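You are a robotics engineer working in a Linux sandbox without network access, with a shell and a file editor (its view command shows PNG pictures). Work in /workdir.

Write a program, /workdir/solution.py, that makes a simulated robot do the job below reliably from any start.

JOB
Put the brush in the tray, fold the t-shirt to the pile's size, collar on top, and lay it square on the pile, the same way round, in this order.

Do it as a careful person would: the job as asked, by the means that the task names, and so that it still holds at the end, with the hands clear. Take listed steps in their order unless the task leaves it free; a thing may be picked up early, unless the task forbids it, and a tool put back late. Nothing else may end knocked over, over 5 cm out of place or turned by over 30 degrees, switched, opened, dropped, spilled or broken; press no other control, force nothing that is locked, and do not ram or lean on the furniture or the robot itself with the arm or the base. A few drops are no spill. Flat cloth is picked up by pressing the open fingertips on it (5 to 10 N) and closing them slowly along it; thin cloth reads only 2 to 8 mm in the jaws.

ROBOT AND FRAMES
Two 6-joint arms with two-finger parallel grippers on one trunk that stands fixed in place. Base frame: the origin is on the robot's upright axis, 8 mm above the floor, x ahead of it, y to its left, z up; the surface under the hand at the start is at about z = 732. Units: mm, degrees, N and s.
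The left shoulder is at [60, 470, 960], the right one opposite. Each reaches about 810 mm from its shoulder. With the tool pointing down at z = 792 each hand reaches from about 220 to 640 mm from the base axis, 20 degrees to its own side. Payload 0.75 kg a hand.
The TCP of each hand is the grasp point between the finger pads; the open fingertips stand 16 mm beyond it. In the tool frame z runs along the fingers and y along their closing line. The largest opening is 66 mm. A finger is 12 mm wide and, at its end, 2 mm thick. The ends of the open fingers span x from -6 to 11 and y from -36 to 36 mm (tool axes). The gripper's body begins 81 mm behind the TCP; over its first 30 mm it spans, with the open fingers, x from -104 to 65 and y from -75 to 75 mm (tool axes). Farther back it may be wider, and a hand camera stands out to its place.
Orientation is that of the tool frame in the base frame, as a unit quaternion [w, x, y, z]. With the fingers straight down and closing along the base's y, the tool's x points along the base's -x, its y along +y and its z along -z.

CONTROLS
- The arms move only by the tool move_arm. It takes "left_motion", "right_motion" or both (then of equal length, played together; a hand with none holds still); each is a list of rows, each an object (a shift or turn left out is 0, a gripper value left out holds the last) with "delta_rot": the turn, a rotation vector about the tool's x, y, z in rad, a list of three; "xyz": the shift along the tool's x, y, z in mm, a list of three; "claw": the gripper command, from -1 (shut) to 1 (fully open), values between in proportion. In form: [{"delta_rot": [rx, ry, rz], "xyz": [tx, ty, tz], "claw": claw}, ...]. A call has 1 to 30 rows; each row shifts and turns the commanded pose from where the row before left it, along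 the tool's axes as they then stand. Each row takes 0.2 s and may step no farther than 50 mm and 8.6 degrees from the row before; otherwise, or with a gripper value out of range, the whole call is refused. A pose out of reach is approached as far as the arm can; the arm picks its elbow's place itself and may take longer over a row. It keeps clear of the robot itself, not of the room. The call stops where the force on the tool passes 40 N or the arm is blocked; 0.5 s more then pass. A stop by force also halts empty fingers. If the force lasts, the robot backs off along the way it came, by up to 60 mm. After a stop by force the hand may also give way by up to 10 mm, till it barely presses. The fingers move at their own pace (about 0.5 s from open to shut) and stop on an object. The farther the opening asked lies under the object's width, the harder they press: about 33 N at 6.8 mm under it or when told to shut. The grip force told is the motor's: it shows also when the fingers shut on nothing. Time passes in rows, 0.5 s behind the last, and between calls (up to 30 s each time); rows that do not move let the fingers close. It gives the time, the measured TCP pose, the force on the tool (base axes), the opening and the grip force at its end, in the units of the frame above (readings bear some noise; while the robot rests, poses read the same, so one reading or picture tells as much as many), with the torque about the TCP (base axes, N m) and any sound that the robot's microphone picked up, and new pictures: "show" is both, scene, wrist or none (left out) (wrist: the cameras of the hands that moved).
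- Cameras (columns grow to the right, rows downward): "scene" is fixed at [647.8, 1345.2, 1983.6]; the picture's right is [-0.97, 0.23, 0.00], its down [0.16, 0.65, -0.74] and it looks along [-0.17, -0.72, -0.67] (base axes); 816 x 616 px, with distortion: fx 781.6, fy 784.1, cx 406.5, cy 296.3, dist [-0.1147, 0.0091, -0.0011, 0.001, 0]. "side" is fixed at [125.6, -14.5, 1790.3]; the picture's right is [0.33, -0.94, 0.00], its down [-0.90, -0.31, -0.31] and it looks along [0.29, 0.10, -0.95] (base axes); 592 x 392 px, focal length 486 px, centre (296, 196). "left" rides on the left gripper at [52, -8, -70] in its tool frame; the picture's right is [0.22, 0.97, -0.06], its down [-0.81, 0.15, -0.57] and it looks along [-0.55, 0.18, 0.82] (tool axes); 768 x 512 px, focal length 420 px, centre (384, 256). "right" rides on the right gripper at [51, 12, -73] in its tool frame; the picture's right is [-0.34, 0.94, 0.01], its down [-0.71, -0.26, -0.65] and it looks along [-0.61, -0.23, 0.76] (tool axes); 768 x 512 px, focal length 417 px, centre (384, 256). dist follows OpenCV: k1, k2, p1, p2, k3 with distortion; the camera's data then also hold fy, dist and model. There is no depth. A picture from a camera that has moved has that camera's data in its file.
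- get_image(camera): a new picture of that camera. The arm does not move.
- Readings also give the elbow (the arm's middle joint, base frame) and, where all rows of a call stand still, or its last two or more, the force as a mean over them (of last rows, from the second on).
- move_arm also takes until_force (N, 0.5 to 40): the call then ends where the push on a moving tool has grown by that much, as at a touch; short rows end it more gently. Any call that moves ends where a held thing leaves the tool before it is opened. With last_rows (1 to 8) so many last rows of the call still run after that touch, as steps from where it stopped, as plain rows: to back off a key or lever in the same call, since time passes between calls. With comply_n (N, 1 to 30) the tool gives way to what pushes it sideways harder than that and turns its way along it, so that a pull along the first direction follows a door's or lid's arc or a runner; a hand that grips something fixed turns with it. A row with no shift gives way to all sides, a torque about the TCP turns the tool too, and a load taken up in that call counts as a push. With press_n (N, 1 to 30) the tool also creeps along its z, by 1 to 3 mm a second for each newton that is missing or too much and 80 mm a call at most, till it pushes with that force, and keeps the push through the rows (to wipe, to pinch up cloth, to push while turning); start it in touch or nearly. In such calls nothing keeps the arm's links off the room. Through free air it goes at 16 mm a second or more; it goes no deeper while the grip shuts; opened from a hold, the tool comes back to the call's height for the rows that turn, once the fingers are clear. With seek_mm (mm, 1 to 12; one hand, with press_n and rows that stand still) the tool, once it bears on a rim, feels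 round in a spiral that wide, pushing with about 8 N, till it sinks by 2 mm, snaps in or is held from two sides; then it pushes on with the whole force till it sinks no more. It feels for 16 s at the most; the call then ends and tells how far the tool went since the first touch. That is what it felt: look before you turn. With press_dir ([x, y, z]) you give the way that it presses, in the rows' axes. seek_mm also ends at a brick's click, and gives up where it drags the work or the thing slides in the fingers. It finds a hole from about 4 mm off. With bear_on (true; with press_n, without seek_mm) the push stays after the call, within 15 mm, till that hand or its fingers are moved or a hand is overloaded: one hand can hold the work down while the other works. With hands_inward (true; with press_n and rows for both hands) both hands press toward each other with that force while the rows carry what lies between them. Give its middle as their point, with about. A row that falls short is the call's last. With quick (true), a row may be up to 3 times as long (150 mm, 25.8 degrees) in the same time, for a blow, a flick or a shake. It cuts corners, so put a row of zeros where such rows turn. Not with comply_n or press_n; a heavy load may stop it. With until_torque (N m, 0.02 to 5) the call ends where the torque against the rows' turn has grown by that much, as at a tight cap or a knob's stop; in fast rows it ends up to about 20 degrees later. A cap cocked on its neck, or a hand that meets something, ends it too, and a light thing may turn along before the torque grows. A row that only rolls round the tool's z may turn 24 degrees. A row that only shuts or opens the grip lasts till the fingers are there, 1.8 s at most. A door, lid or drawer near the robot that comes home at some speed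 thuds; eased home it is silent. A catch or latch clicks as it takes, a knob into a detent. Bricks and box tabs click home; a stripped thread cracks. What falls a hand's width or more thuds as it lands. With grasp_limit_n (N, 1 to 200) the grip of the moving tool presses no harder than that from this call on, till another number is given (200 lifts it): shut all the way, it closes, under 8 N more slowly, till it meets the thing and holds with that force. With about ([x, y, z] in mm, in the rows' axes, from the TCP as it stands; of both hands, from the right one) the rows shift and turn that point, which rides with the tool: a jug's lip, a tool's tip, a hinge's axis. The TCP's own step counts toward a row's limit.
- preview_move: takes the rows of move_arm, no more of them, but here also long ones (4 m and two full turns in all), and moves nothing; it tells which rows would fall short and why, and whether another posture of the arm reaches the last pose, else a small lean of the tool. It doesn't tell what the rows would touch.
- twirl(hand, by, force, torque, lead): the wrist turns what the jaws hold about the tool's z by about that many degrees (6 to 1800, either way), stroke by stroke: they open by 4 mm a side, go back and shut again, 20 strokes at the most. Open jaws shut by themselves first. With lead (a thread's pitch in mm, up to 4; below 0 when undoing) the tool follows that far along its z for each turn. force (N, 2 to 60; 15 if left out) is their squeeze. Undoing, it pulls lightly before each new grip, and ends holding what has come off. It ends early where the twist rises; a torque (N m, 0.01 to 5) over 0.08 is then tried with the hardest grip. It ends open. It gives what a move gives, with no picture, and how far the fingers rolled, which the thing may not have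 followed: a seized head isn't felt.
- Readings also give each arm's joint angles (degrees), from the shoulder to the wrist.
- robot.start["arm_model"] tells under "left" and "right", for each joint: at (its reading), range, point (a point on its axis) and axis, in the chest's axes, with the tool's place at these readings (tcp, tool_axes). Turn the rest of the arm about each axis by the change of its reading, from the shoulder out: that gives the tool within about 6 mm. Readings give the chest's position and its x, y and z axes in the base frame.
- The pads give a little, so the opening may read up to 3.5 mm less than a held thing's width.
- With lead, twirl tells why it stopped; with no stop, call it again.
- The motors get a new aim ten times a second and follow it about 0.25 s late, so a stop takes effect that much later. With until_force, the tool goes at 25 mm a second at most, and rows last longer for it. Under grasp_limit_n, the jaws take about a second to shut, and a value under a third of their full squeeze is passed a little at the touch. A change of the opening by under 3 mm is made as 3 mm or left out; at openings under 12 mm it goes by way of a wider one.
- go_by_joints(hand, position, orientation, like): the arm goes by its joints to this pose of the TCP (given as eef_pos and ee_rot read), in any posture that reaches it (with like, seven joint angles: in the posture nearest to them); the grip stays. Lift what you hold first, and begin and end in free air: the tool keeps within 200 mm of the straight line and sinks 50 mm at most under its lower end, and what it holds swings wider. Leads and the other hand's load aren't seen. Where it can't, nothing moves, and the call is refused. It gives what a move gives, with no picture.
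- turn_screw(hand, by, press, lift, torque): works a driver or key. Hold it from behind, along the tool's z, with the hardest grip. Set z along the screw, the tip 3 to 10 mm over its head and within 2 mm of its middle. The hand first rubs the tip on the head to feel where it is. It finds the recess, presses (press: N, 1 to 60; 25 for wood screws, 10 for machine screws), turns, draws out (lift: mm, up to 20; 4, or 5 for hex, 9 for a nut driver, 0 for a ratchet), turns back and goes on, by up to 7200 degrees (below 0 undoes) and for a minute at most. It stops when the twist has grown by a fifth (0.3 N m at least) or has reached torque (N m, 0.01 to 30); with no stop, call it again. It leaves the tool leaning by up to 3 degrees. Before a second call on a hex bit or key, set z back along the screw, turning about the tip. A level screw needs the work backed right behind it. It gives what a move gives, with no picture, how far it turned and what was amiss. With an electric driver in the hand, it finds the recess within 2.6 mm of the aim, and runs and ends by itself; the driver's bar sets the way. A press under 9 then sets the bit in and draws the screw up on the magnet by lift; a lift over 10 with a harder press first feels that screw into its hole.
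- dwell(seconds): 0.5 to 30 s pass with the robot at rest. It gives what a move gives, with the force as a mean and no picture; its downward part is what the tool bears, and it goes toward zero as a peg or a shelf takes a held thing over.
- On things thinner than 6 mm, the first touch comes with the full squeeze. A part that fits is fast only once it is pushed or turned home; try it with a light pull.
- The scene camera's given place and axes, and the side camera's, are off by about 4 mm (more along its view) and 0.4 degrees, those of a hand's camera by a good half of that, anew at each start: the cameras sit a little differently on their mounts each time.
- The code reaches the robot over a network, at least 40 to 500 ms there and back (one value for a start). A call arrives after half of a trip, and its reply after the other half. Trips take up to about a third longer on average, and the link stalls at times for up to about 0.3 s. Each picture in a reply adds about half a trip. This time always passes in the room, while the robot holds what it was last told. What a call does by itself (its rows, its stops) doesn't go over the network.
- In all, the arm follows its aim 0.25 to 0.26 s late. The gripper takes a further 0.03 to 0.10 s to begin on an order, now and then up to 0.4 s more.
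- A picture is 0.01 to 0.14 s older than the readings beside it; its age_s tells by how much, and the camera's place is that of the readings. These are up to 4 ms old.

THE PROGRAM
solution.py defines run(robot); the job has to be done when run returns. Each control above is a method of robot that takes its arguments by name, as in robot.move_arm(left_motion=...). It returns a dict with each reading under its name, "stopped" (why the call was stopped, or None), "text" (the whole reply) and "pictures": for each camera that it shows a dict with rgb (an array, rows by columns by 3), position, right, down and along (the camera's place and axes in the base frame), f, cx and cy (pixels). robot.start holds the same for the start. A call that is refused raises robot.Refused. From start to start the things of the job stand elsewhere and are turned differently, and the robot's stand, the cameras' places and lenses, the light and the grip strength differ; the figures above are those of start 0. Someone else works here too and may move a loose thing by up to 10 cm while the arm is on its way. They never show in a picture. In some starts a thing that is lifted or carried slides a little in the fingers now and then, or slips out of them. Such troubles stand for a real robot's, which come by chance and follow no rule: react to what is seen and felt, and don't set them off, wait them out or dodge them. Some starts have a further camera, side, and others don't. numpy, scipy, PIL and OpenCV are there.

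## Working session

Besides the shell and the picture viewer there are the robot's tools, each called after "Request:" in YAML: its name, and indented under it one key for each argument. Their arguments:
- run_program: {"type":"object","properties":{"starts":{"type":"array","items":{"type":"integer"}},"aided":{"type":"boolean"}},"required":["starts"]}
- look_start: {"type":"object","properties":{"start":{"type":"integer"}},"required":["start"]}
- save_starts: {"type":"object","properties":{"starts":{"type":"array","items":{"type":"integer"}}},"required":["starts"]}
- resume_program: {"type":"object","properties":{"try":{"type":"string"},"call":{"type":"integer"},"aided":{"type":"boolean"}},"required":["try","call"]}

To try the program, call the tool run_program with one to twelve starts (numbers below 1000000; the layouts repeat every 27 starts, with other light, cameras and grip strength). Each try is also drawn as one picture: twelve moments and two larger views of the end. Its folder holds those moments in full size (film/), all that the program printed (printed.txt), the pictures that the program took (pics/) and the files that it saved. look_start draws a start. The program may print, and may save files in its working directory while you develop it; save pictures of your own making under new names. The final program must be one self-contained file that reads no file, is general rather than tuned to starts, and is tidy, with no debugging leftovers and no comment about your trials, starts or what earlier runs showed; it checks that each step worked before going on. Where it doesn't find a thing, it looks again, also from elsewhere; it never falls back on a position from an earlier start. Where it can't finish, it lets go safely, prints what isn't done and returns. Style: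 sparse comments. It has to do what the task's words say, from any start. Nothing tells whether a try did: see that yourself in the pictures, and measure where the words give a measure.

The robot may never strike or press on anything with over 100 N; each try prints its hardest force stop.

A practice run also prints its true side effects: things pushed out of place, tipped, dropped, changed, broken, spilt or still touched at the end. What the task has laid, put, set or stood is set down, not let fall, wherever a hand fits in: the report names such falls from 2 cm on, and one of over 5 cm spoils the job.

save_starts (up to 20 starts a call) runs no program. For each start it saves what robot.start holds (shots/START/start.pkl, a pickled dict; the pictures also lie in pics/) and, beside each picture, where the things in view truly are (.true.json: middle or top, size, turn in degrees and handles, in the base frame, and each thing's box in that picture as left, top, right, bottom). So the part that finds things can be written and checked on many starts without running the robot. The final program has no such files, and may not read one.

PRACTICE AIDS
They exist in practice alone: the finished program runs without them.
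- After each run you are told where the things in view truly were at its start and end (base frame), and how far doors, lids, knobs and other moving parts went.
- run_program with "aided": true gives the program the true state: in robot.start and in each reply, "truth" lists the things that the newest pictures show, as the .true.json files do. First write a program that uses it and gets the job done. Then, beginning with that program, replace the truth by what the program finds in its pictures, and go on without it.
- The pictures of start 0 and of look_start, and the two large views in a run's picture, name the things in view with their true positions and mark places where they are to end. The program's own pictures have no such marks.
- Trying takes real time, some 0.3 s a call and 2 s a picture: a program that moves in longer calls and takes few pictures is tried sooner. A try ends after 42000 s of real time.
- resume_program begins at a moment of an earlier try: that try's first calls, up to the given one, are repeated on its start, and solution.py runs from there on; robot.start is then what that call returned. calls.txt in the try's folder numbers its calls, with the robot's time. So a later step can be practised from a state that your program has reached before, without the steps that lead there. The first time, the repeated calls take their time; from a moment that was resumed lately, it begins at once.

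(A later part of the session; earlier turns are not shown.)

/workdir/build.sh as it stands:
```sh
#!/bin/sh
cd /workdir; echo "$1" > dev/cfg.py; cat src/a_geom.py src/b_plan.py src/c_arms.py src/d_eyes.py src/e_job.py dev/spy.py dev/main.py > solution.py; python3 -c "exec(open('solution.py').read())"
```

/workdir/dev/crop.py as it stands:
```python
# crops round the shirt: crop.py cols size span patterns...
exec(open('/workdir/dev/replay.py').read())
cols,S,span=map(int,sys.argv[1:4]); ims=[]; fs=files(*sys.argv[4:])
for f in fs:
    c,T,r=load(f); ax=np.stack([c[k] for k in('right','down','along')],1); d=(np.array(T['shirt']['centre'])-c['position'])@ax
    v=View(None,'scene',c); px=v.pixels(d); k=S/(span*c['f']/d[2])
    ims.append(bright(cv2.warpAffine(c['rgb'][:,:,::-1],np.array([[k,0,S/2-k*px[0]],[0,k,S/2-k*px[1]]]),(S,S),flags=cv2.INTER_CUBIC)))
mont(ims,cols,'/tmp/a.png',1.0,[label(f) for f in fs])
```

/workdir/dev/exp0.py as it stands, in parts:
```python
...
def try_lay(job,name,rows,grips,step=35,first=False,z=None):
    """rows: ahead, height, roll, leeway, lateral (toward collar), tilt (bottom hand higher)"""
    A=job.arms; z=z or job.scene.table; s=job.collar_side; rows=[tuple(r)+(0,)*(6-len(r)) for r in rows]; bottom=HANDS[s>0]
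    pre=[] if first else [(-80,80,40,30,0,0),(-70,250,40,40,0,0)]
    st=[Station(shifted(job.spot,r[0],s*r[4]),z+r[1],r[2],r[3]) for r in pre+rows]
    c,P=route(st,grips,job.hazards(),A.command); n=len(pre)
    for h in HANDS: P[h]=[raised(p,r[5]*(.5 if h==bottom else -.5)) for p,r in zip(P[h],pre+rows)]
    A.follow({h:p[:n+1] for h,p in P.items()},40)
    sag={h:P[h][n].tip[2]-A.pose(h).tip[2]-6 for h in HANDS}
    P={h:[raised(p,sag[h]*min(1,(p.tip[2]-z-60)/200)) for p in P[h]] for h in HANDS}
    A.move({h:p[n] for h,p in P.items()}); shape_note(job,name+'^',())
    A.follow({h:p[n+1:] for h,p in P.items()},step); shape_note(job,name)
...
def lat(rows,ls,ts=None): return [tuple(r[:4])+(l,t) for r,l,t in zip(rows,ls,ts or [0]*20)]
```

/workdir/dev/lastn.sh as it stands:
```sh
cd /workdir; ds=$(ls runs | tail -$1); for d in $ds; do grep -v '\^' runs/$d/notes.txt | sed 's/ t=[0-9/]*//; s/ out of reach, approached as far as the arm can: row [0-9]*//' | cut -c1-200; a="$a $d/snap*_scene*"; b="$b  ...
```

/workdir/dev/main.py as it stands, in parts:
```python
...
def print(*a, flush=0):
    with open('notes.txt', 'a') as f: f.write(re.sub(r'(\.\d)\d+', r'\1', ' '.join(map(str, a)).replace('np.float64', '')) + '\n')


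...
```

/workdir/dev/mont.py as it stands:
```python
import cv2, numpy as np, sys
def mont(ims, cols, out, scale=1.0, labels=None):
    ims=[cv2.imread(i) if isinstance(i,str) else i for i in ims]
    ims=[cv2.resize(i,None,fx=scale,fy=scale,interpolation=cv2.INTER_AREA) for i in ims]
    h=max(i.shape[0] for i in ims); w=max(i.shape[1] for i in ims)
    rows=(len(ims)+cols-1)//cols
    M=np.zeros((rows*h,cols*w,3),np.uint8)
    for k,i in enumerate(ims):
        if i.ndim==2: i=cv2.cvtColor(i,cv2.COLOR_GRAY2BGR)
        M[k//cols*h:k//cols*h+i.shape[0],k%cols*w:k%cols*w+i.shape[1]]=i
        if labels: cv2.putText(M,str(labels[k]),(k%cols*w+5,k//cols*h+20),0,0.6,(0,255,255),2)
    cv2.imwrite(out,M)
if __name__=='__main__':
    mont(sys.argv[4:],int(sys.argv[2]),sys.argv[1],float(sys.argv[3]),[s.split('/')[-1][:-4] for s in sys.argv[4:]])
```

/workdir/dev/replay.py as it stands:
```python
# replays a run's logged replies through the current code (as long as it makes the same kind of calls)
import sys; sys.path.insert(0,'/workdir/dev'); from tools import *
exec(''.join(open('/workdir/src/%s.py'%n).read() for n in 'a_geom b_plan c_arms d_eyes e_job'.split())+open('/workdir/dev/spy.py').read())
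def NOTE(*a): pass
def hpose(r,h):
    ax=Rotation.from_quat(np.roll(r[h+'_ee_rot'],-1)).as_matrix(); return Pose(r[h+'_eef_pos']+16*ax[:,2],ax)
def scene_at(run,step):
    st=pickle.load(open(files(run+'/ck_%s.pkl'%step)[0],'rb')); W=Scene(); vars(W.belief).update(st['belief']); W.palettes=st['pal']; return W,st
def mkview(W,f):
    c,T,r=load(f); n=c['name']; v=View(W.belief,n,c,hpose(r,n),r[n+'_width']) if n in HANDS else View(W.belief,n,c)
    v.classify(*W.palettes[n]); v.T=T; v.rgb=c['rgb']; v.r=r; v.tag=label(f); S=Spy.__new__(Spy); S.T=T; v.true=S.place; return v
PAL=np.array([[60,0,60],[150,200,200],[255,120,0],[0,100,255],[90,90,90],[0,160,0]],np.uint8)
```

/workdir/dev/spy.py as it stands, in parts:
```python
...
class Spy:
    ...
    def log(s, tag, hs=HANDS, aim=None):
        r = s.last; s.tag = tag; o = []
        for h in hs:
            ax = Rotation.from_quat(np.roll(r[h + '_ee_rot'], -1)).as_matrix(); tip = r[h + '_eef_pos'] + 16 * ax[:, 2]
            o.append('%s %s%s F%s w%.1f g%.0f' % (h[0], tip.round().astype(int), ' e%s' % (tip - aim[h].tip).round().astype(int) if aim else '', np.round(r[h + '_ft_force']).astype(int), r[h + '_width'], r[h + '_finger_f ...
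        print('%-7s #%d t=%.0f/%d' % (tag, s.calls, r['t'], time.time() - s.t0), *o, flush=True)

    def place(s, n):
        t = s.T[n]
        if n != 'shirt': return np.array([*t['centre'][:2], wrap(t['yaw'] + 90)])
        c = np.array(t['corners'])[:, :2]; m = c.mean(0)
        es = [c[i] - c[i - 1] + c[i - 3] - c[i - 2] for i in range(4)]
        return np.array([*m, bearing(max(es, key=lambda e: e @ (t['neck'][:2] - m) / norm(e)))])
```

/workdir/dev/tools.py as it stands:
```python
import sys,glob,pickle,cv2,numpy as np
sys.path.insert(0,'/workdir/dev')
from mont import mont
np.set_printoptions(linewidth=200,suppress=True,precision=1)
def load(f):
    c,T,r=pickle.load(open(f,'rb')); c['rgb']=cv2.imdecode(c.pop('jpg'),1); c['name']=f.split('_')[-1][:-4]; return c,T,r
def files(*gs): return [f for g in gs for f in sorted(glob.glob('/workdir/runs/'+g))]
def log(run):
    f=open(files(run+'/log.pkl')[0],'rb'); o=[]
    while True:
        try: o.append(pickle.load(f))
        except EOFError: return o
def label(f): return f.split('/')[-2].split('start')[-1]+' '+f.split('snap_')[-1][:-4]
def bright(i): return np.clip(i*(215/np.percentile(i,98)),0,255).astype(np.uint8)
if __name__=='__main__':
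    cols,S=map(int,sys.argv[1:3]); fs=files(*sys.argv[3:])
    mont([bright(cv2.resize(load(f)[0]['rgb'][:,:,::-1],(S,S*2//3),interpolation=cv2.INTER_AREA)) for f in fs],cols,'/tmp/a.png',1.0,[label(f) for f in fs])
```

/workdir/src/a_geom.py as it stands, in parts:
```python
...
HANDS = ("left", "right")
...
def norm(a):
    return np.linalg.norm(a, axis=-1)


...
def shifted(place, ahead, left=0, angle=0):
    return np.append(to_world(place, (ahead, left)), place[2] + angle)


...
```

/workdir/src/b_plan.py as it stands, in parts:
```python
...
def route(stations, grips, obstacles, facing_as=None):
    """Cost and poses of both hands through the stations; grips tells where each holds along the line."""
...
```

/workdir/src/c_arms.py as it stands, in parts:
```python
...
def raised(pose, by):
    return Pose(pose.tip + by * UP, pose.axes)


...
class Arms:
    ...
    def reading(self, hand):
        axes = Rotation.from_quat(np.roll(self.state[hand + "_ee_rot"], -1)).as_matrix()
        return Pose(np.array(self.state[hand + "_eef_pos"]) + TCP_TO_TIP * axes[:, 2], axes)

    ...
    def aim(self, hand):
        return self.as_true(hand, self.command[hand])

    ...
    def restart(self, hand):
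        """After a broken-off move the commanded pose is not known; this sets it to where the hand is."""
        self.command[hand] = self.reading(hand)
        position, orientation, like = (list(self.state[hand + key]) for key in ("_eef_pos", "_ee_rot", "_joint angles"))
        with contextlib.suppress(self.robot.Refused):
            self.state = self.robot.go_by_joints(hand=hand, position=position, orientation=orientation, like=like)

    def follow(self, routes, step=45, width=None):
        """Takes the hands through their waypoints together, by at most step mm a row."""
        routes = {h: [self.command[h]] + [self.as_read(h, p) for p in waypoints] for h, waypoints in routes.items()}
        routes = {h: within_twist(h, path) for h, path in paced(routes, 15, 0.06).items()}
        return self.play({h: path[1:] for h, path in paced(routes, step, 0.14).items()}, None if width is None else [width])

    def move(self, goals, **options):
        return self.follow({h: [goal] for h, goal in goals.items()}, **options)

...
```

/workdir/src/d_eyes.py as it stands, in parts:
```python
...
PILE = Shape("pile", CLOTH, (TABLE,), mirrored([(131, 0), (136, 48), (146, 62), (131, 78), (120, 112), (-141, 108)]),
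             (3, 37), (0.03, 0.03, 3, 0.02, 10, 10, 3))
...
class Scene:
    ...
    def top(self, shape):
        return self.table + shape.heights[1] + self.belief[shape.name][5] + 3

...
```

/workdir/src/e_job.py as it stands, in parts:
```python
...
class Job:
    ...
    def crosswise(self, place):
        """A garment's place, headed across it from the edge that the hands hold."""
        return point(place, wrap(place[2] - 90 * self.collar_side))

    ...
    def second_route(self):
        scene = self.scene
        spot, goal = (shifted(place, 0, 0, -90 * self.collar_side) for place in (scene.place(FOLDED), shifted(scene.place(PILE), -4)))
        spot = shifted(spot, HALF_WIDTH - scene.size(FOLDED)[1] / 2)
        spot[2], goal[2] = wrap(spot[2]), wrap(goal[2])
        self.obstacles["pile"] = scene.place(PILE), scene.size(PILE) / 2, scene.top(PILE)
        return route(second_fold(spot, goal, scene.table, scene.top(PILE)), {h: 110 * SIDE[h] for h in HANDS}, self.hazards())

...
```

View /tmp/a.png

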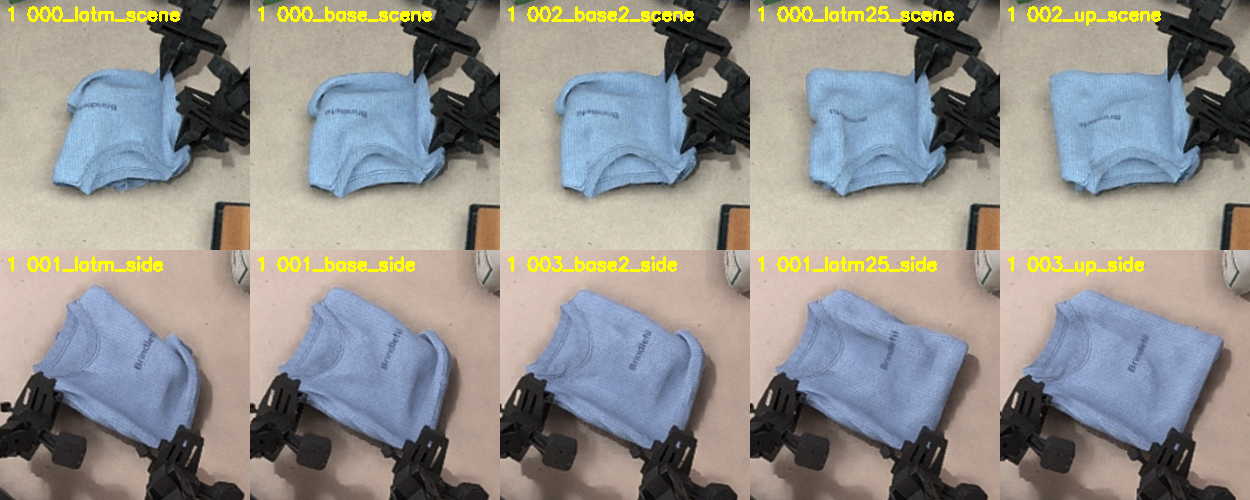

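```bash
cd /workdir/dev; python3 tools.py 4 330 '024*/snap*_s[0234]_right*'; cp /tmp/a.png /tmp/b.png; python3 crop.py 4 330 380 '024*/snap*_s[0]_scene*' '025*/snap*_roll_scene*' '025*/snap*_pitch_scene*' '025*/snap*_back_scene*'; python3 -c "
import cv2,numpy as np
a,b=cv2.imread('/tmp/a.png'),cv2.imread('/tmp/b.png'); cv2.imwrite('/tmp/a.png',np.vstack([b,a]))"; for r in 022_start5 022_start24 023_start9 023_start2 017_start0 023_start16; do ls ../runs/$r/film | tr '\n' ' '; grep -m1 '^lay' ../runs/$r/notes.txt | cut -c1-25; done
```

```text
00_0s.png 01_15s.png 02_43s.png 03_60s.png 04_75s.png 05_101s.png 06_116s.png 07_136s.png 08_171s.png 09_186s.png 10_222s.png 11_244s.png lay     #81 t=101/239 l e
00_0s.png 01_14s.png 02_42s.png 03_57s.png 04_71s.png 05_92s.png 06_113s.png 07_137s.png 08_169s.png 09_182s.png 10_218s.png 11_244s.png lay     #80 t=92/216 l e[
00_0s.png 01_15s.png 02_34s.png 03_48s.png 04_62s.png 05_81s.png 06_97s.png 07_112s.png 08_130s.png 09_154s.png 10_179s.png 11_199s.png lay     #80 t=95/251 l e[
00_0s.png 01_13s.png 02_39s.png 03_64s.png 04_85s.png 05_107s.png 06_131s.png 07_155s.png 08_183s.png 09_216s.png 10_245s.png 11_266s.png lay     #77 t=93/233 l e[
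00_0s.png 01_29s.png 02_55s.png 03_83s.png 04_108s.png 05_136s.png 06_152s.png 07_177s.png 08_211s.png 09_248s.png 10_273s.png 11_284s.png 00_0s.png 01_16s.png 02_50s.png 03_68s.png 04_93s.png 05_129s.png 06_156s.png 07_199s.png 08_225s.png 09_264s.png 10_337s.png 11_354s.png lay     #76 t=102/251 l egrep: ../runs/017_start0/notes.txt: No such file or directory
```

View /tmp/a.png

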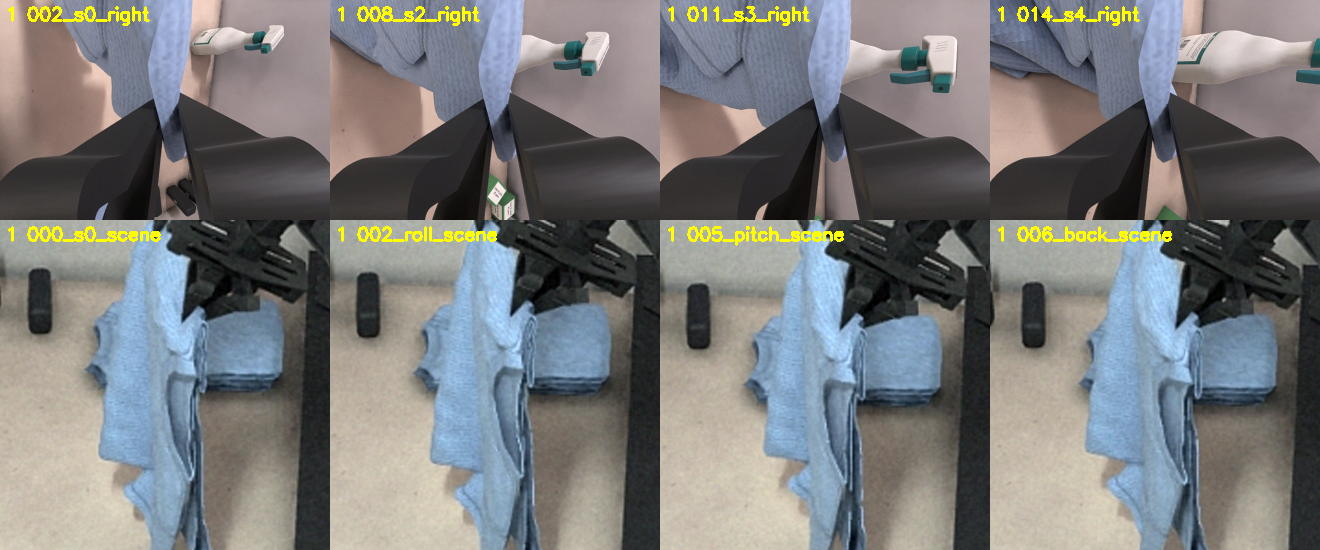

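```bash
cd /workdir
cat > dev/exp.py <<'E'
exec(open('/workdir/dev/exp0.py').read())
def EXP(job):
    A=job.arms; q=open('/workdir/dev/queue.txt').read().split('\n'); open('/workdir/dev/queue.txt','w').write('\n'.join(q[1:]))
    grips,V=eval(q[0]); W=job.scene
    for h in HANDS: A.command[h]=A.reading(h)
    A.move({h:raised(A.aim(h),50) for h in HANDS})
    for h in HANDS: A.restart(h)
    c,P=job.second_route(); print(c,[P[h][0].axes[:,0]@A.command[h].axes[:,0] for h in HANDS])
    A.follow({h:p[3:-7] for h,p in P.items()},35); SPY.dwell(seconds=1); print(A.state['right_elbow'])
    job.spot=job.crosswise(shifted(W.place(PILE),-4))
    for i,(n,rows) in enumerate(V.items()): try_lay(job,n,rows,dict(zip(HANDS,grips)),first=i==0,z=W.top(PILE),step=18 if 'slow' in n else 48 if 'fast' in n else 35)
E
cat >> dev/exp0.py <<'E'
def fw(rows,ds): return [(r[0]+d,)+tuple(r[1:]) for r,d in zip(rows,ds)]
O=fw(B,[0,8,8,8,8,7,5,0])
E
cat > dev/queue.txt <<'E'
(110,-110),dict(base=B,old=O,up=lat(B,[12,12,12,6,0,0,0,0],[14,14,14,10,5,0,0,0]),fast=B,slow=B)
E
./build.sh "dict(exp=1,resume=('023_start2','fetch_pile'))"
```

```text
(no output)
```

Request:
resume_program:
  try: "023_start2"
  call: 142
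  aided: true

```text
start 2: the program ran to its end; ended at 220 s after 31 calls; force stops 0; side effects: tee pile was pushed out of place; work tee is still touched; picture: runs/031_start2/film.png
truly, at the start (base frame, mm): brush middle [691.0, -199.0, 765.0], turned 50.0 degrees; tray top [317.0, 397.0, 752.0], turned -87.0 degrees; blue work t-shirt middle [466.0, 74.0, 752.0], its own corners (two of the hem, then the upper outer ends) [[332.0, -147.0, 749.0], [313.0, 281.0, 750.0], [417.0, 391.0, 751.0], [446.0, -247.0, 751.0]], the middle of its top edge [318.0, 67.0, 756.0], 59% lying open; tray middle [317.0, 397.0, 760.0], turned -87.0 degrees; folded blue work t-shirt middle [454.0, -426.0, 780.0], turned -88.0 degrees; folded blue work t-shirt middle [467.0, -437.0, 758.0], turned -90.0 degrees
truly, at the end (base frame, mm): brush middle [321.0, 392.0, 769.0], turned 4.0 degrees; tray top [317.0, 397.0, 752.0], turned -87.0 degrees; blue work t-shirt middle [418.0, -237.0, 803.0], its own corners (two of the hem, then the upper outer ends) [[361.0, -117.0, 791.0], [450.0, -90.0, 792.0], [355.0, -162.0, 791.0], [479.0, -208.0, 800.0]], the middle of its top edge [426.0, -99.0, 799.0], 26% lying open; folded blue work t-shirt middle [421.0, -238.0, 780.0], turned -3.0 degrees; folded blue work t-shirt middle [437.0, -226.0, 758.0], turned -5.0 degrees; glasses case middle [695.0, -471.0, 766.0], turned -121.0 degrees
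```

```bash
cd /workdir; sh dev/lastn.sh 1; grep '\^' runs/$(ls runs | tail -1)/notes.txt | sed 's/own.*//'
```

```text
13.5 [(0.9), (0.9)]
[1.1, -522.9, 1256.0]
base 139 264 [[-109,134,71],[-101,-134,71],[91,-110,70],[119,143,62]] own [[-63,131,43],[26,154,42],[-73,73,43],[57,38,54]] neck [[2,147,51]] top 88.0
old 144 431 [[-111,135,72],[-103,-132,72],[109,-108,66],[108,148,70]] own [[-57,130,44],[16,145,44],[-71,54,43],[59,37,52]] neck [[-2,148,49]] top 86.0
up 149 557 [[-108,134,69],[-100,-135,71],[89,-132,64],[113,145,68]] own [[-58,130,43],[14,149,43],[-75,66,43],[60,36,52]] neck [[2,147,50]] top 84.0
fast 154 654 [[-111,134,70],[-102,-133,72],[94,-124,53],[114,145,67]] own [[-57,131,44],[22,151,43],[-75,69,43],[59,37,57]] neck [[0,146,49]] top 85.0
slow 160 811 [[-108,134,70],[-99,-133,72],[87,-131,58],[125,141,58]] own [[-61,127,43],[27,157,44],[-66,82,43],[59,39,52]] neck [[3,147,51]] top 84.0
base^ 136 178 [[-154,155,176],[-158,-137,470],[-119,-110,251],[-117,170,330]] 
old^ 141 353 [[-170,132,471],[-160,-136,471],[-123,-121,300],[-119,169,318]] 
up^ 146 492 [[-169,144,474],[-161,-125,478],[-118,-107,296],[-122,178,319]] 
fast^ 151 607 [[-146,158,178],[-161,-138,472],[-125,-120,301],[-120,172,327]] 
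slow^ 156 701 [[-169,132,480],[-160,-138,472],[-127,-121,313],[-113,172,328]] 
```

View /tmp/a.png

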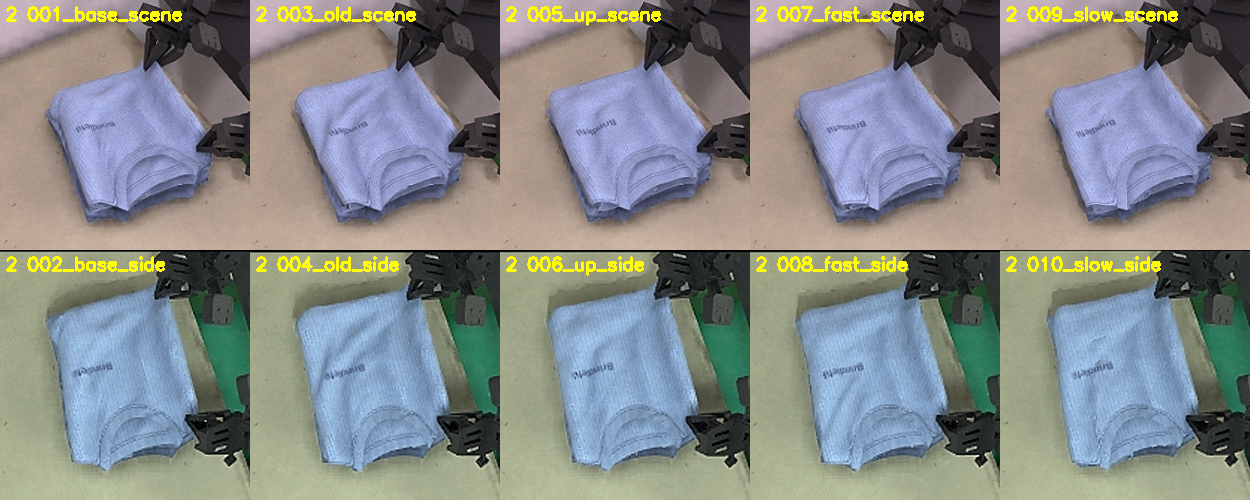

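```bash
cd /workdir; python3 - <<'E'
p='dev/exp0.py'; s=open(p).read()
s=s.replace("(0,)*(6-len(r))","(0,)*(7-len(r))").replace("[(-80,80,40,30,0,0),(-70,250,40,40,0,0)]","[(-80,80,40,30,0,0,0),(-70,250,40,40,0,0,0)]").replace("shifted(job.spot,r[0],s*r[4])","shifted(job.spot,r[0],s*r[4],s*r[6])")
s+='''def yw(rows,phi,tilt=0,end=0):
    w=[1,1,1,.75,.5,.3,.1,0]; t=[1,1,1,1,.7,.4,.15,0]
    return [(r[0]+np.radians(phi)*k*100,*r[1:4],np.radians(phi)*k*(max(r[0],-70)-115),tilt*u,phi*k+end*(1-k)) for r,k,u in zip(rows,w,t)]
'''
open(p,'w').write(s)
E
cat > dev/queue.txt <<'E'
(110,-110),dict(slowy5=yw(B,5,0,-2),slowt20=yw(B,0,20,-2),slowy5t12=yw(B,5,12,-2),slowy9=yw(B,9,0,-2),slowOt12=yw(O,0,12,-2))
E
```

```text
(no output)
```

Request:
resume_program:
  try: "023_start2"
  call: 142
  aided: true

```text
start 2: the program ran to its end; ended at 237 s after 35 calls; force stops 0; side effects: tee pile was pushed out of place; work tee is still touched; picture: runs/032_start2/film.png
truly, at the start (base frame, mm): brush middle [691.0, -199.0, 765.0], turned 50.0 degrees; tray top [317.0, 397.0, 752.0], turned -87.0 degrees; blue work t-shirt middle [466.0, 74.0, 752.0], its own corners (two of the hem, then the upper outer ends) [[332.0, -147.0, 749.0], [313.0, 281.0, 750.0], [417.0, 391.0, 751.0], [446.0, -247.0, 751.0]], the middle of its top edge [318.0, 67.0, 756.0], 59% lying open; tray middle [317.0, 397.0, 760.0], turned -87.0 degrees; folded blue work t-shirt middle [454.0, -426.0, 780.0], turned -88.0 degrees; folded blue work t-shirt middle [467.0, -437.0, 758.0], turned -90.0 degrees
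truly, at the end (base frame, mm): brush middle [321.0, 392.0, 769.0], turned 4.0 degrees; tray top [317.0, 397.0, 752.0], turned -87.0 degrees; blue work t-shirt middle [416.0, -244.0, 803.0], its own corners (two of the hem, then the upper outer ends) [[367.0, -117.0, 792.0], [433.0, -110.0, 792.0], [342.0, -199.0, 792.0], [481.0, -216.0, 800.0]], the middle of its top edge [425.0, -102.0, 796.0], 25% lying open; folded blue work t-shirt middle [421.0, -238.0, 780.0], turned -3.0 degrees; folded blue work t-shirt middle [437.0, -226.0, 758.0], turned -5.0 degrees; glasses case middle [695.0, -471.0, 766.0], turned -121.0 degrees
```

```bash
cd /workdir; sh dev/lastn.sh 1
```

```text
13.5 [(0.9), (0.9)]
[0.9, -523.0, 1255.0]
slowy5 140 282 [[-105,133,70],[-105,-134,73],[109,-98,63],[109,146,61]] own [[-65,134,43],[27,154,42],[-70,67,43],[47,37,51]] neck [[-3,145,48]] top 86.0
slowt20 146 440 [[-103,134,69],[-106,-133,73],[82,-144,69],[117,132,57]] own [[-58,129,43],[11,133,44],[-83,46,43],[59,27,52]] neck [[10,139,53]] top 85.0
slowy5t12 152 607 [[-105,135,71],[-107,-134,73],[94,-141,66],[112,140,59]] own [[-56,128,44],[5,130,44],[-83,36,43],[57,29,52]] neck [[7,141,49]] top 85.0
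slowy9 158 804 [[-105,135,71],[-105,-134,72],[110,-133,65],[112,142,69]] own [[-57,129,44],[7,123,44],[-63,35,43],[58,26,52]] neck [[6,142,44]] top 85.0
slowOt12 164 1040 [[-106,135,69],[-107,-133,72],[98,-131,50],[109,144,63]] own [[-55,127,44],[10,136,44],[-78,45,44],[61,31,52]] neck [[2,144,48]] top 84.0
```

View /tmp/a.png

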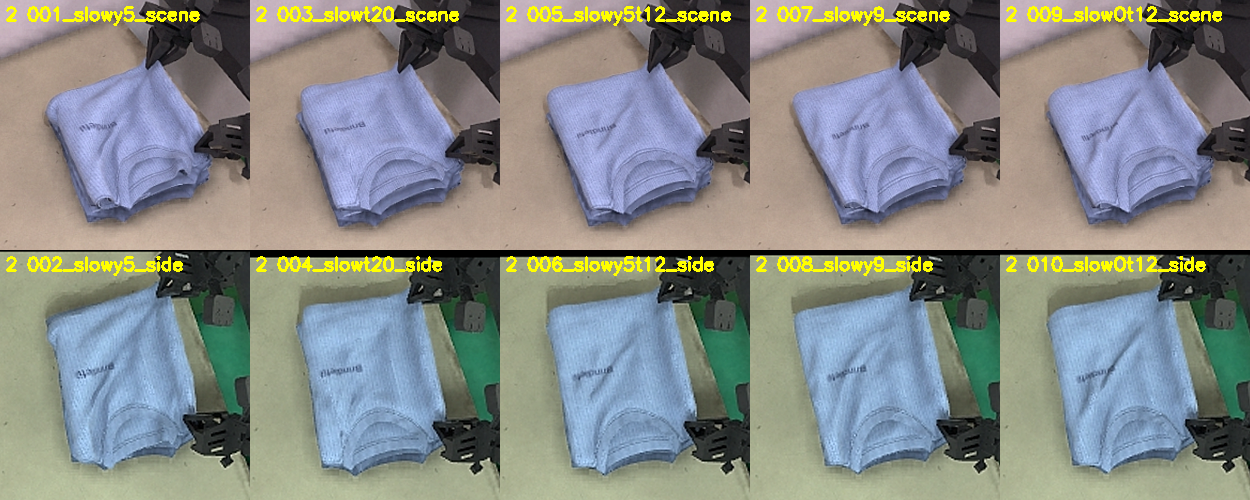

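```bash
cd /workdir; cp dev/exp.py dev/exp2.py; cat > dev/exp.py <<'E'
exec(open('/workdir/dev/exp0.py').read())
def EXP(job):
    A=job.arms; q=open('/workdir/dev/queue.txt').read().split('\n'); open('/workdir/dev/queue.txt','w').write('\n'.join(q[1:]))
    grips,V=eval(q[0])
    for h in HANDS: A.restart(h)
    for i,(n,rows) in enumerate(V.items()): try_lay(job,n,rows,dict(zip(HANDS,grips)),first=i==0,step=20 if 'slow' in n else 48 if 'fast' in n else 35)
E
cp dev/exp.py dev/exp1.py
cat > dev/queue.txt <<'E'
(95,-112),dict(slowO=yw(O,0,0))
(95,-112),dict(slowOy4t8=yw(O,4,8))
(95,-112),dict(slowOt16=yw(O,0,16))
(95,-112),dict(Oy4t8=yw(O,4,8))
E
./build.sh "dict(exp=1,resume=('023_start1','fold_shirt'))"
```

```text
(no output)
```

Request:
resume_program:
  try: "023_start1"
  call: 77
  aided: true

```text
start 1: the program ran to its end; ended at 134 s after 8 calls; force stops 0; side effects: work tee is still touched; picture: runs/033_start1/film.png
truly, at the start (base frame, mm): brush middle [708.0, -141.0, 763.0], turned 135.0 degrees; tray top [243.0, 384.0, 747.0], turned -89.0 degrees; blue work t-shirt middle [383.0, 57.0, 748.0], its own corners (two of the hem, then the upper outer ends) [[244.0, -160.0, 745.0], [236.0, 268.0, 746.0], [343.0, 375.0, 746.0], [355.0, -263.0, 746.0]], the middle of its top edge [235.0, 54.0, 752.0], 59% lying open; tray middle [243.0, 384.0, 755.0], turned -89.0 degrees; folded blue work t-shirt middle [356.0, -409.0, 775.0], turned -85.0 degrees; folded blue work t-shirt middle [372.0, -415.0, 754.0], turned -88.0 degrees; spray bottle middle [772.0, 85.0, 878.0], turned 40.0 degrees
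truly, at the end (base frame, mm): brush middle [250.0, 391.0, 767.0], turned 1.0 degrees; tray top [243.0, 384.0, 747.0], turned -89.0 degrees; blue work t-shirt middle [473.0, 121.0, 759.0], its own corners (two of the hem, then the upper outer ends) [[395.0, 251.0, 745.0], [437.0, 243.0, 745.0], [399.0, 123.0, 744.0], [515.0, 179.0, 754.0]], the middle of its top edge [442.0, 262.0, 755.0], 24% lying open; tray middle [243.0, 384.0, 755.0], turned -89.0 degrees; spray bottle middle [772.0, 85.0, 878.0], turned 40.0 degrees; folded blue work t-shirt middle [356.0, -409.0, 775.0], turned -85.0 degrees; folded blue work t-shirt middle [372.0, -415.0, 754.0], turned -88.0 degrees
```

Request:
resume_program:
  try: "023_start1"
  call: 77
  aided: true

```text
start 1: the program ran to its end; ended at 134 s after 8 calls; force stops 0; side effects: work tee is still touched; picture: runs/034_start1/film.png
truly, at the start (base frame, mm): brush middle [708.0, -141.0, 763.0], turned 135.0 degrees; tray top [243.0, 384.0, 747.0], turned -89.0 degrees; blue work t-shirt middle [383.0, 57.0, 748.0], its own corners (two of the hem, then the upper outer ends) [[244.0, -160.0, 745.0], [236.0, 268.0, 746.0], [343.0, 375.0, 746.0], [355.0, -263.0, 746.0]], the middle of its top edge [235.0, 54.0, 752.0], 59% lying open; tray middle [243.0, 384.0, 755.0], turned -89.0 degrees; folded blue work t-shirt middle [356.0, -409.0, 775.0], turned -85.0 degrees; folded blue work t-shirt middle [372.0, -415.0, 754.0], turned -88.0 degrees; spray bottle middle [772.0, 85.0, 878.0], turned 40.0 degrees
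truly, at the end (base frame, mm): brush middle [250.0, 391.0, 767.0], turned 1.0 degrees; tray top [243.0, 384.0, 747.0], turned -89.0 degrees; blue work t-shirt middle [482.0, 115.0, 757.0], its own corners (two of the hem, then the upper outer ends) [[397.0, 250.0, 745.0], [433.0, 212.0, 744.0], [425.0, 94.0, 744.0], [519.0, 176.0, 754.0]], the middle of its top edge [444.0, 261.0, 755.0], 27% lying open; tray middle [243.0, 384.0, 755.0], turned -89.0 degrees; spray bottle middle [772.0, 85.0, 878.0], turned 40.0 degrees; folded blue work t-shirt middle [356.0, -409.0, 775.0], turned -85.0 degrees; folded blue work t-shirt middle [372.0, -415.0, 754.0], turned -88.0 degrees
```

Request:
resume_program:
  try: "023_start1"
  call: 77
  aided: true

```text
start 1: the program ran to its end; ended at 134 s after 8 calls; force stops 0; side effects: work tee is still touched; picture: runs/035_start1/film.png
truly, at the start (base frame, mm): brush middle [708.0, -141.0, 763.0], turned 135.0 degrees; tray top [243.0, 384.0, 747.0], turned -89.0 degrees; blue work t-shirt middle [383.0, 57.0, 748.0], its own corners (two of the hem, then the upper outer ends) [[244.0, -160.0, 745.0], [236.0, 268.0, 746.0], [343.0, 375.0, 746.0], [355.0, -263.0, 746.0]], the middle of its top edge [235.0, 54.0, 752.0], 59% lying open; tray middle [243.0, 384.0, 755.0], turned -89.0 degrees; folded blue work t-shirt middle [356.0, -409.0, 775.0], turned -85.0 degrees; folded blue work t-shirt middle [372.0, -415.0, 754.0], turned -88.0 degrees; spray bottle middle [772.0, 85.0, 878.0], turned 40.0 degrees
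truly, at the end (base frame, mm): brush middle [250.0, 391.0, 767.0], turned 1.0 degrees; tray top [243.0, 384.0, 747.0], turned -89.0 degrees; blue work t-shirt middle [478.0, 112.0, 757.0], its own corners (two of the hem, then the upper outer ends) [[400.0, 252.0, 745.0], [438.0, 216.0, 744.0], [408.0, 96.0, 744.0], [519.0, 170.0, 752.0]], the middle of its top edge [446.0, 258.0, 757.0], 25% lying open; tray middle [243.0, 384.0, 755.0], turned -89.0 degrees; spray bottle middle [772.0, 85.0, 878.0], turned 40.0 degrees; folded blue work t-shirt middle [356.0, -409.0, 775.0], turned -85.0 degrees; folded blue work t-shirt middle [372.0, -415.0, 754.0], turned -88.0 degrees
```

Request:
resume_program:
  try: "023_start1"
  call: 77
  aided: true

```text
start 1: the program ran to its end; ended at 131 s after 7 calls; force stops 0; side effects: work tee is still touched; picture: runs/036_start1/film.png
truly, at the start (base frame, mm): brush middle [708.0, -141.0, 763.0], turned 135.0 degrees; tray top [243.0, 384.0, 747.0], turned -89.0 degrees; blue work t-shirt middle [383.0, 57.0, 748.0], its own corners (two of the hem, then the upper outer ends) [[244.0, -160.0, 745.0], [236.0, 268.0, 746.0], [343.0, 375.0, 746.0], [355.0, -263.0, 746.0]], the middle of its top edge [235.0, 54.0, 752.0], 59% lying open; tray middle [243.0, 384.0, 755.0], turned -89.0 degrees; folded blue work t-shirt middle [356.0, -409.0, 775.0], turned -85.0 degrees; folded blue work t-shirt middle [372.0, -415.0, 754.0], turned -88.0 degrees; spray bottle middle [772.0, 85.0, 878.0], turned 40.0 degrees
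truly, at the end (base frame, mm): brush middle [250.0, 391.0, 767.0], turned 1.0 degrees; tray top [243.0, 384.0, 747.0], turned -89.0 degrees; blue work t-shirt middle [480.0, 115.0, 758.0], its own corners (two of the hem, then the upper outer ends) [[397.0, 248.0, 745.0], [435.0, 208.0, 745.0], [437.0, 105.0, 744.0], [519.0, 176.0, 754.0]], the middle of its top edge [444.0, 260.0, 753.0], 25% lying open; tray middle [243.0, 384.0, 755.0], turned -89.0 degrees; spray bottle middle [772.0, 85.0, 878.0], turned 40.0 degrees; folded blue work t-shirt middle [356.0, -409.0, 775.0], turned -85.0 degrees; folded blue work t-shirt middle [372.0, -415.0, 754.0], turned -88.0 degrees
```

```bash
cd /workdir; sh dev/lastn.sh 4 4
```

```text
slowO 93 200 [[107,131,13],[-112,131,31],[-103,-143,29],[77,-118,5]] own [[-50,143,2],[-11,124,2],[-79,18,1],[48,42,11]] neck [[-2,141,12]] top 56.0
slowOy4t8 93 214 [[106,130,10],[-111,131,31],[-103,-143,30],[119,-147,27]] own [[-48,141,2],[-23,95,1],[-61,-17,1],[51,38,11]] neck [[0,140,12]] top 49.0
slowOt16 93 336 [[105,123,10],[-111,131,31],[-103,-144,29],[104,-155,28]] own [[-45,142,2],[-17,98,1],[-77,-10,1],[49,32,9]] neck [[1,136,14]] top 50.0
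Oy4t8 92 171 [[113,116,12],[-112,128,32],[-106,-144,30],[123,-127,29]] own [[-49,139,2],[-22,91,2],[-47,-9,1],[51,38,11]] neck [[0,139,10]] top 54.0
```

View /tmp/a.png

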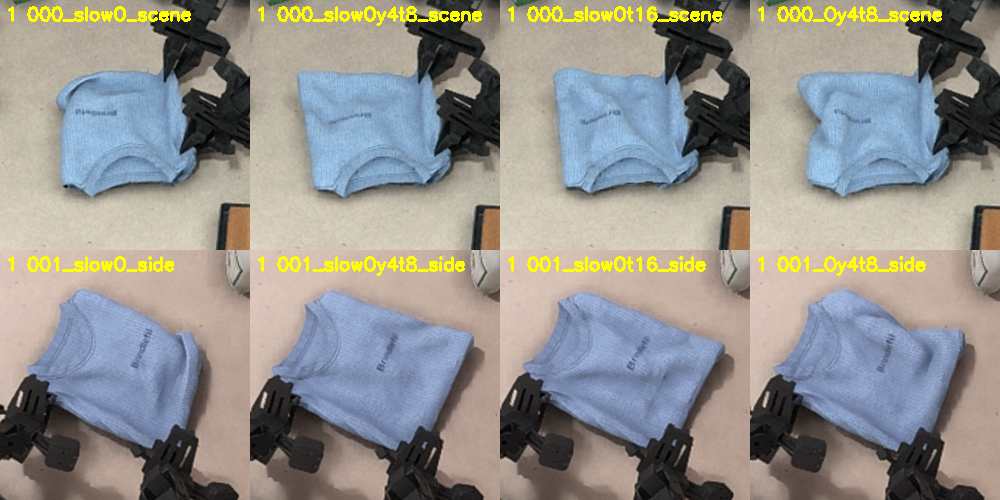

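```bash
cd /workdir
cd dev; cat > jumps.py <<'E'
exec(open('/workdir/dev/replay.py').read())
for f in files(*[p+'/log.pkl' for p in sys.argv[1:]]):
    run=f.split('/')[-2]; last={}; o=[]
    for i,(n,k,r) in enumerate(log(run)):
        for t in r.get('truth',[]):
            if 'centre' not in t: continue
            nm=t['name']+(str(int(t['centre'][2])//12) if 'folded' in t['name'] else ''); c=np.array(t['centre'])
            near=min(norm(c[:2]-r[h+'_eef_pos'][:2]) for h in HANDS)
            if nm in last and norm(c-last[nm])>15 and (i<30 or i<70 and nm!='brush' or not any(w in nm for w in('shirt','brush'))): o.append('%s #%d %d'%(nm,i,norm(c-last[nm])))
            last[nm]=c
    print(run,o[:3],end='; ')
E
python3 jumps.py '01[3-7]*' '02[23]*'
```

```text
013_start0 ['glasses case #1 86', 'ear plug carton #2 126', 'glasses case #2 86']; 013_start9 ['glasses case #0 112', 'glasses case #1 112', 'ear plug carton #2 118']; 014_start16 ['glasses case #0 113', 'glasses case #1 113', 'glasses case #1 113']; 014_start24 ['glasses case #1 103', 'ear plug carton #2 115', 'glasses case #2 103']; 014_start28 ['glasses case #0 103', 'glasses case #1 103', 'glasses case #1 103']; 014_start35 []; 014_start4 ['glasses case #0 100', 'glasses case #0 80', 'glasses case #1 148']; 014_start7 ['glasses case #0 79', 'glasses case #1 79', 'glasses case #1 79']; 015_start0 ['ear plug carton #0 126', 'glasses case #0 86', 'glasses case #0 57']; 015_start16 ['ear plug carton #0 117', 'glasses case #0 113', 'glasses case #0 62']; 015_start7 ['ear plug carton #0 98', 'glasses case #0 79', 'ear plug carton #0 85']; 016_start0 ['ear plug carton #5 126', 'glasses case #5 86', 'glasses case #5 57']; 017_start0 ['ear plug carton #1 126', 'glasses case #1 86', 'glasses case #1 57']; 022_start1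 ['glasses case #0 103', 'glasses case #3 103', 'ear plug carton #5 109']; 022_start24 ['glasses case #3 103', 'glasses case #4 103', 'glasses case #4 103']; 022_start5 ['glasses case #3 82', 'glasses case #4 82', 'glasses case #4 82']; 023_start1 ['glasses case #0 103', 'glasses case #3 103', 'ear plug carton #5 109']; 023_start16 ['glasses case #3 113', 'glasses case #4 113', 'glasses case #4 113']; 023_start2 ['ear plug carton #5 132', 'glasses case #5 100', 'glasses case #5 82']; 023_start9 ['glasses case #4 112', 'glasses case #5 112', 'glasses case #5 112']; 
```

```bash
cd /workdir/dev; sed -i "s/if 'centre' not in t: continue/if 'centre' not in t or not any(w in t['name'] for w in ('shirt','brush','tray')): continue/; s/(i<30 or i<70/(i<24 or i<70/" jumps.py; python3 jumps.py '01[3-7]*' '02[23]*'
```

```text
013_start0 []; 013_start9 []; 014_start16 []; 014_start24 []; 014_start28 []; 014_start35 []; 014_start4 []; 014_start7 []; 015_start0 ['brush #3 36', 'brush #4 300', 'brush #5 66']; 015_start16 ['brush #3 38', 'brush #4 283', 'brush #5 63']; 015_start7 ['brush #3 36', 'brush #4 278', 'brush #5 52']; 016_start0 []; 017_start0 ['blue work t-shirt #9 303', 'blue work t-shirt #10 285', 'blue work t-shirt #11 125']; 022_start1 ['brush #23 19']; 022_start24 ['brush #11 19', 'brush #12 455', 'brush #13 27']; 022_start5 ['brush #12 16', 'brush #13 468', 'brush #14 20']; 023_start1 ['brush #9 20', 'brush #10 371', 'blue work t-shirt #41 15']; 023_start16 ['brush #10 15', 'brush #11 315', 'brush #13 16']; 023_start2 ['brush #12 361', 'brush #13 24', 'blue work t-shirt #43 306']; 023_start9 ['brush #12 23', 'brush #13 496', 'brush #15 25']; 
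```

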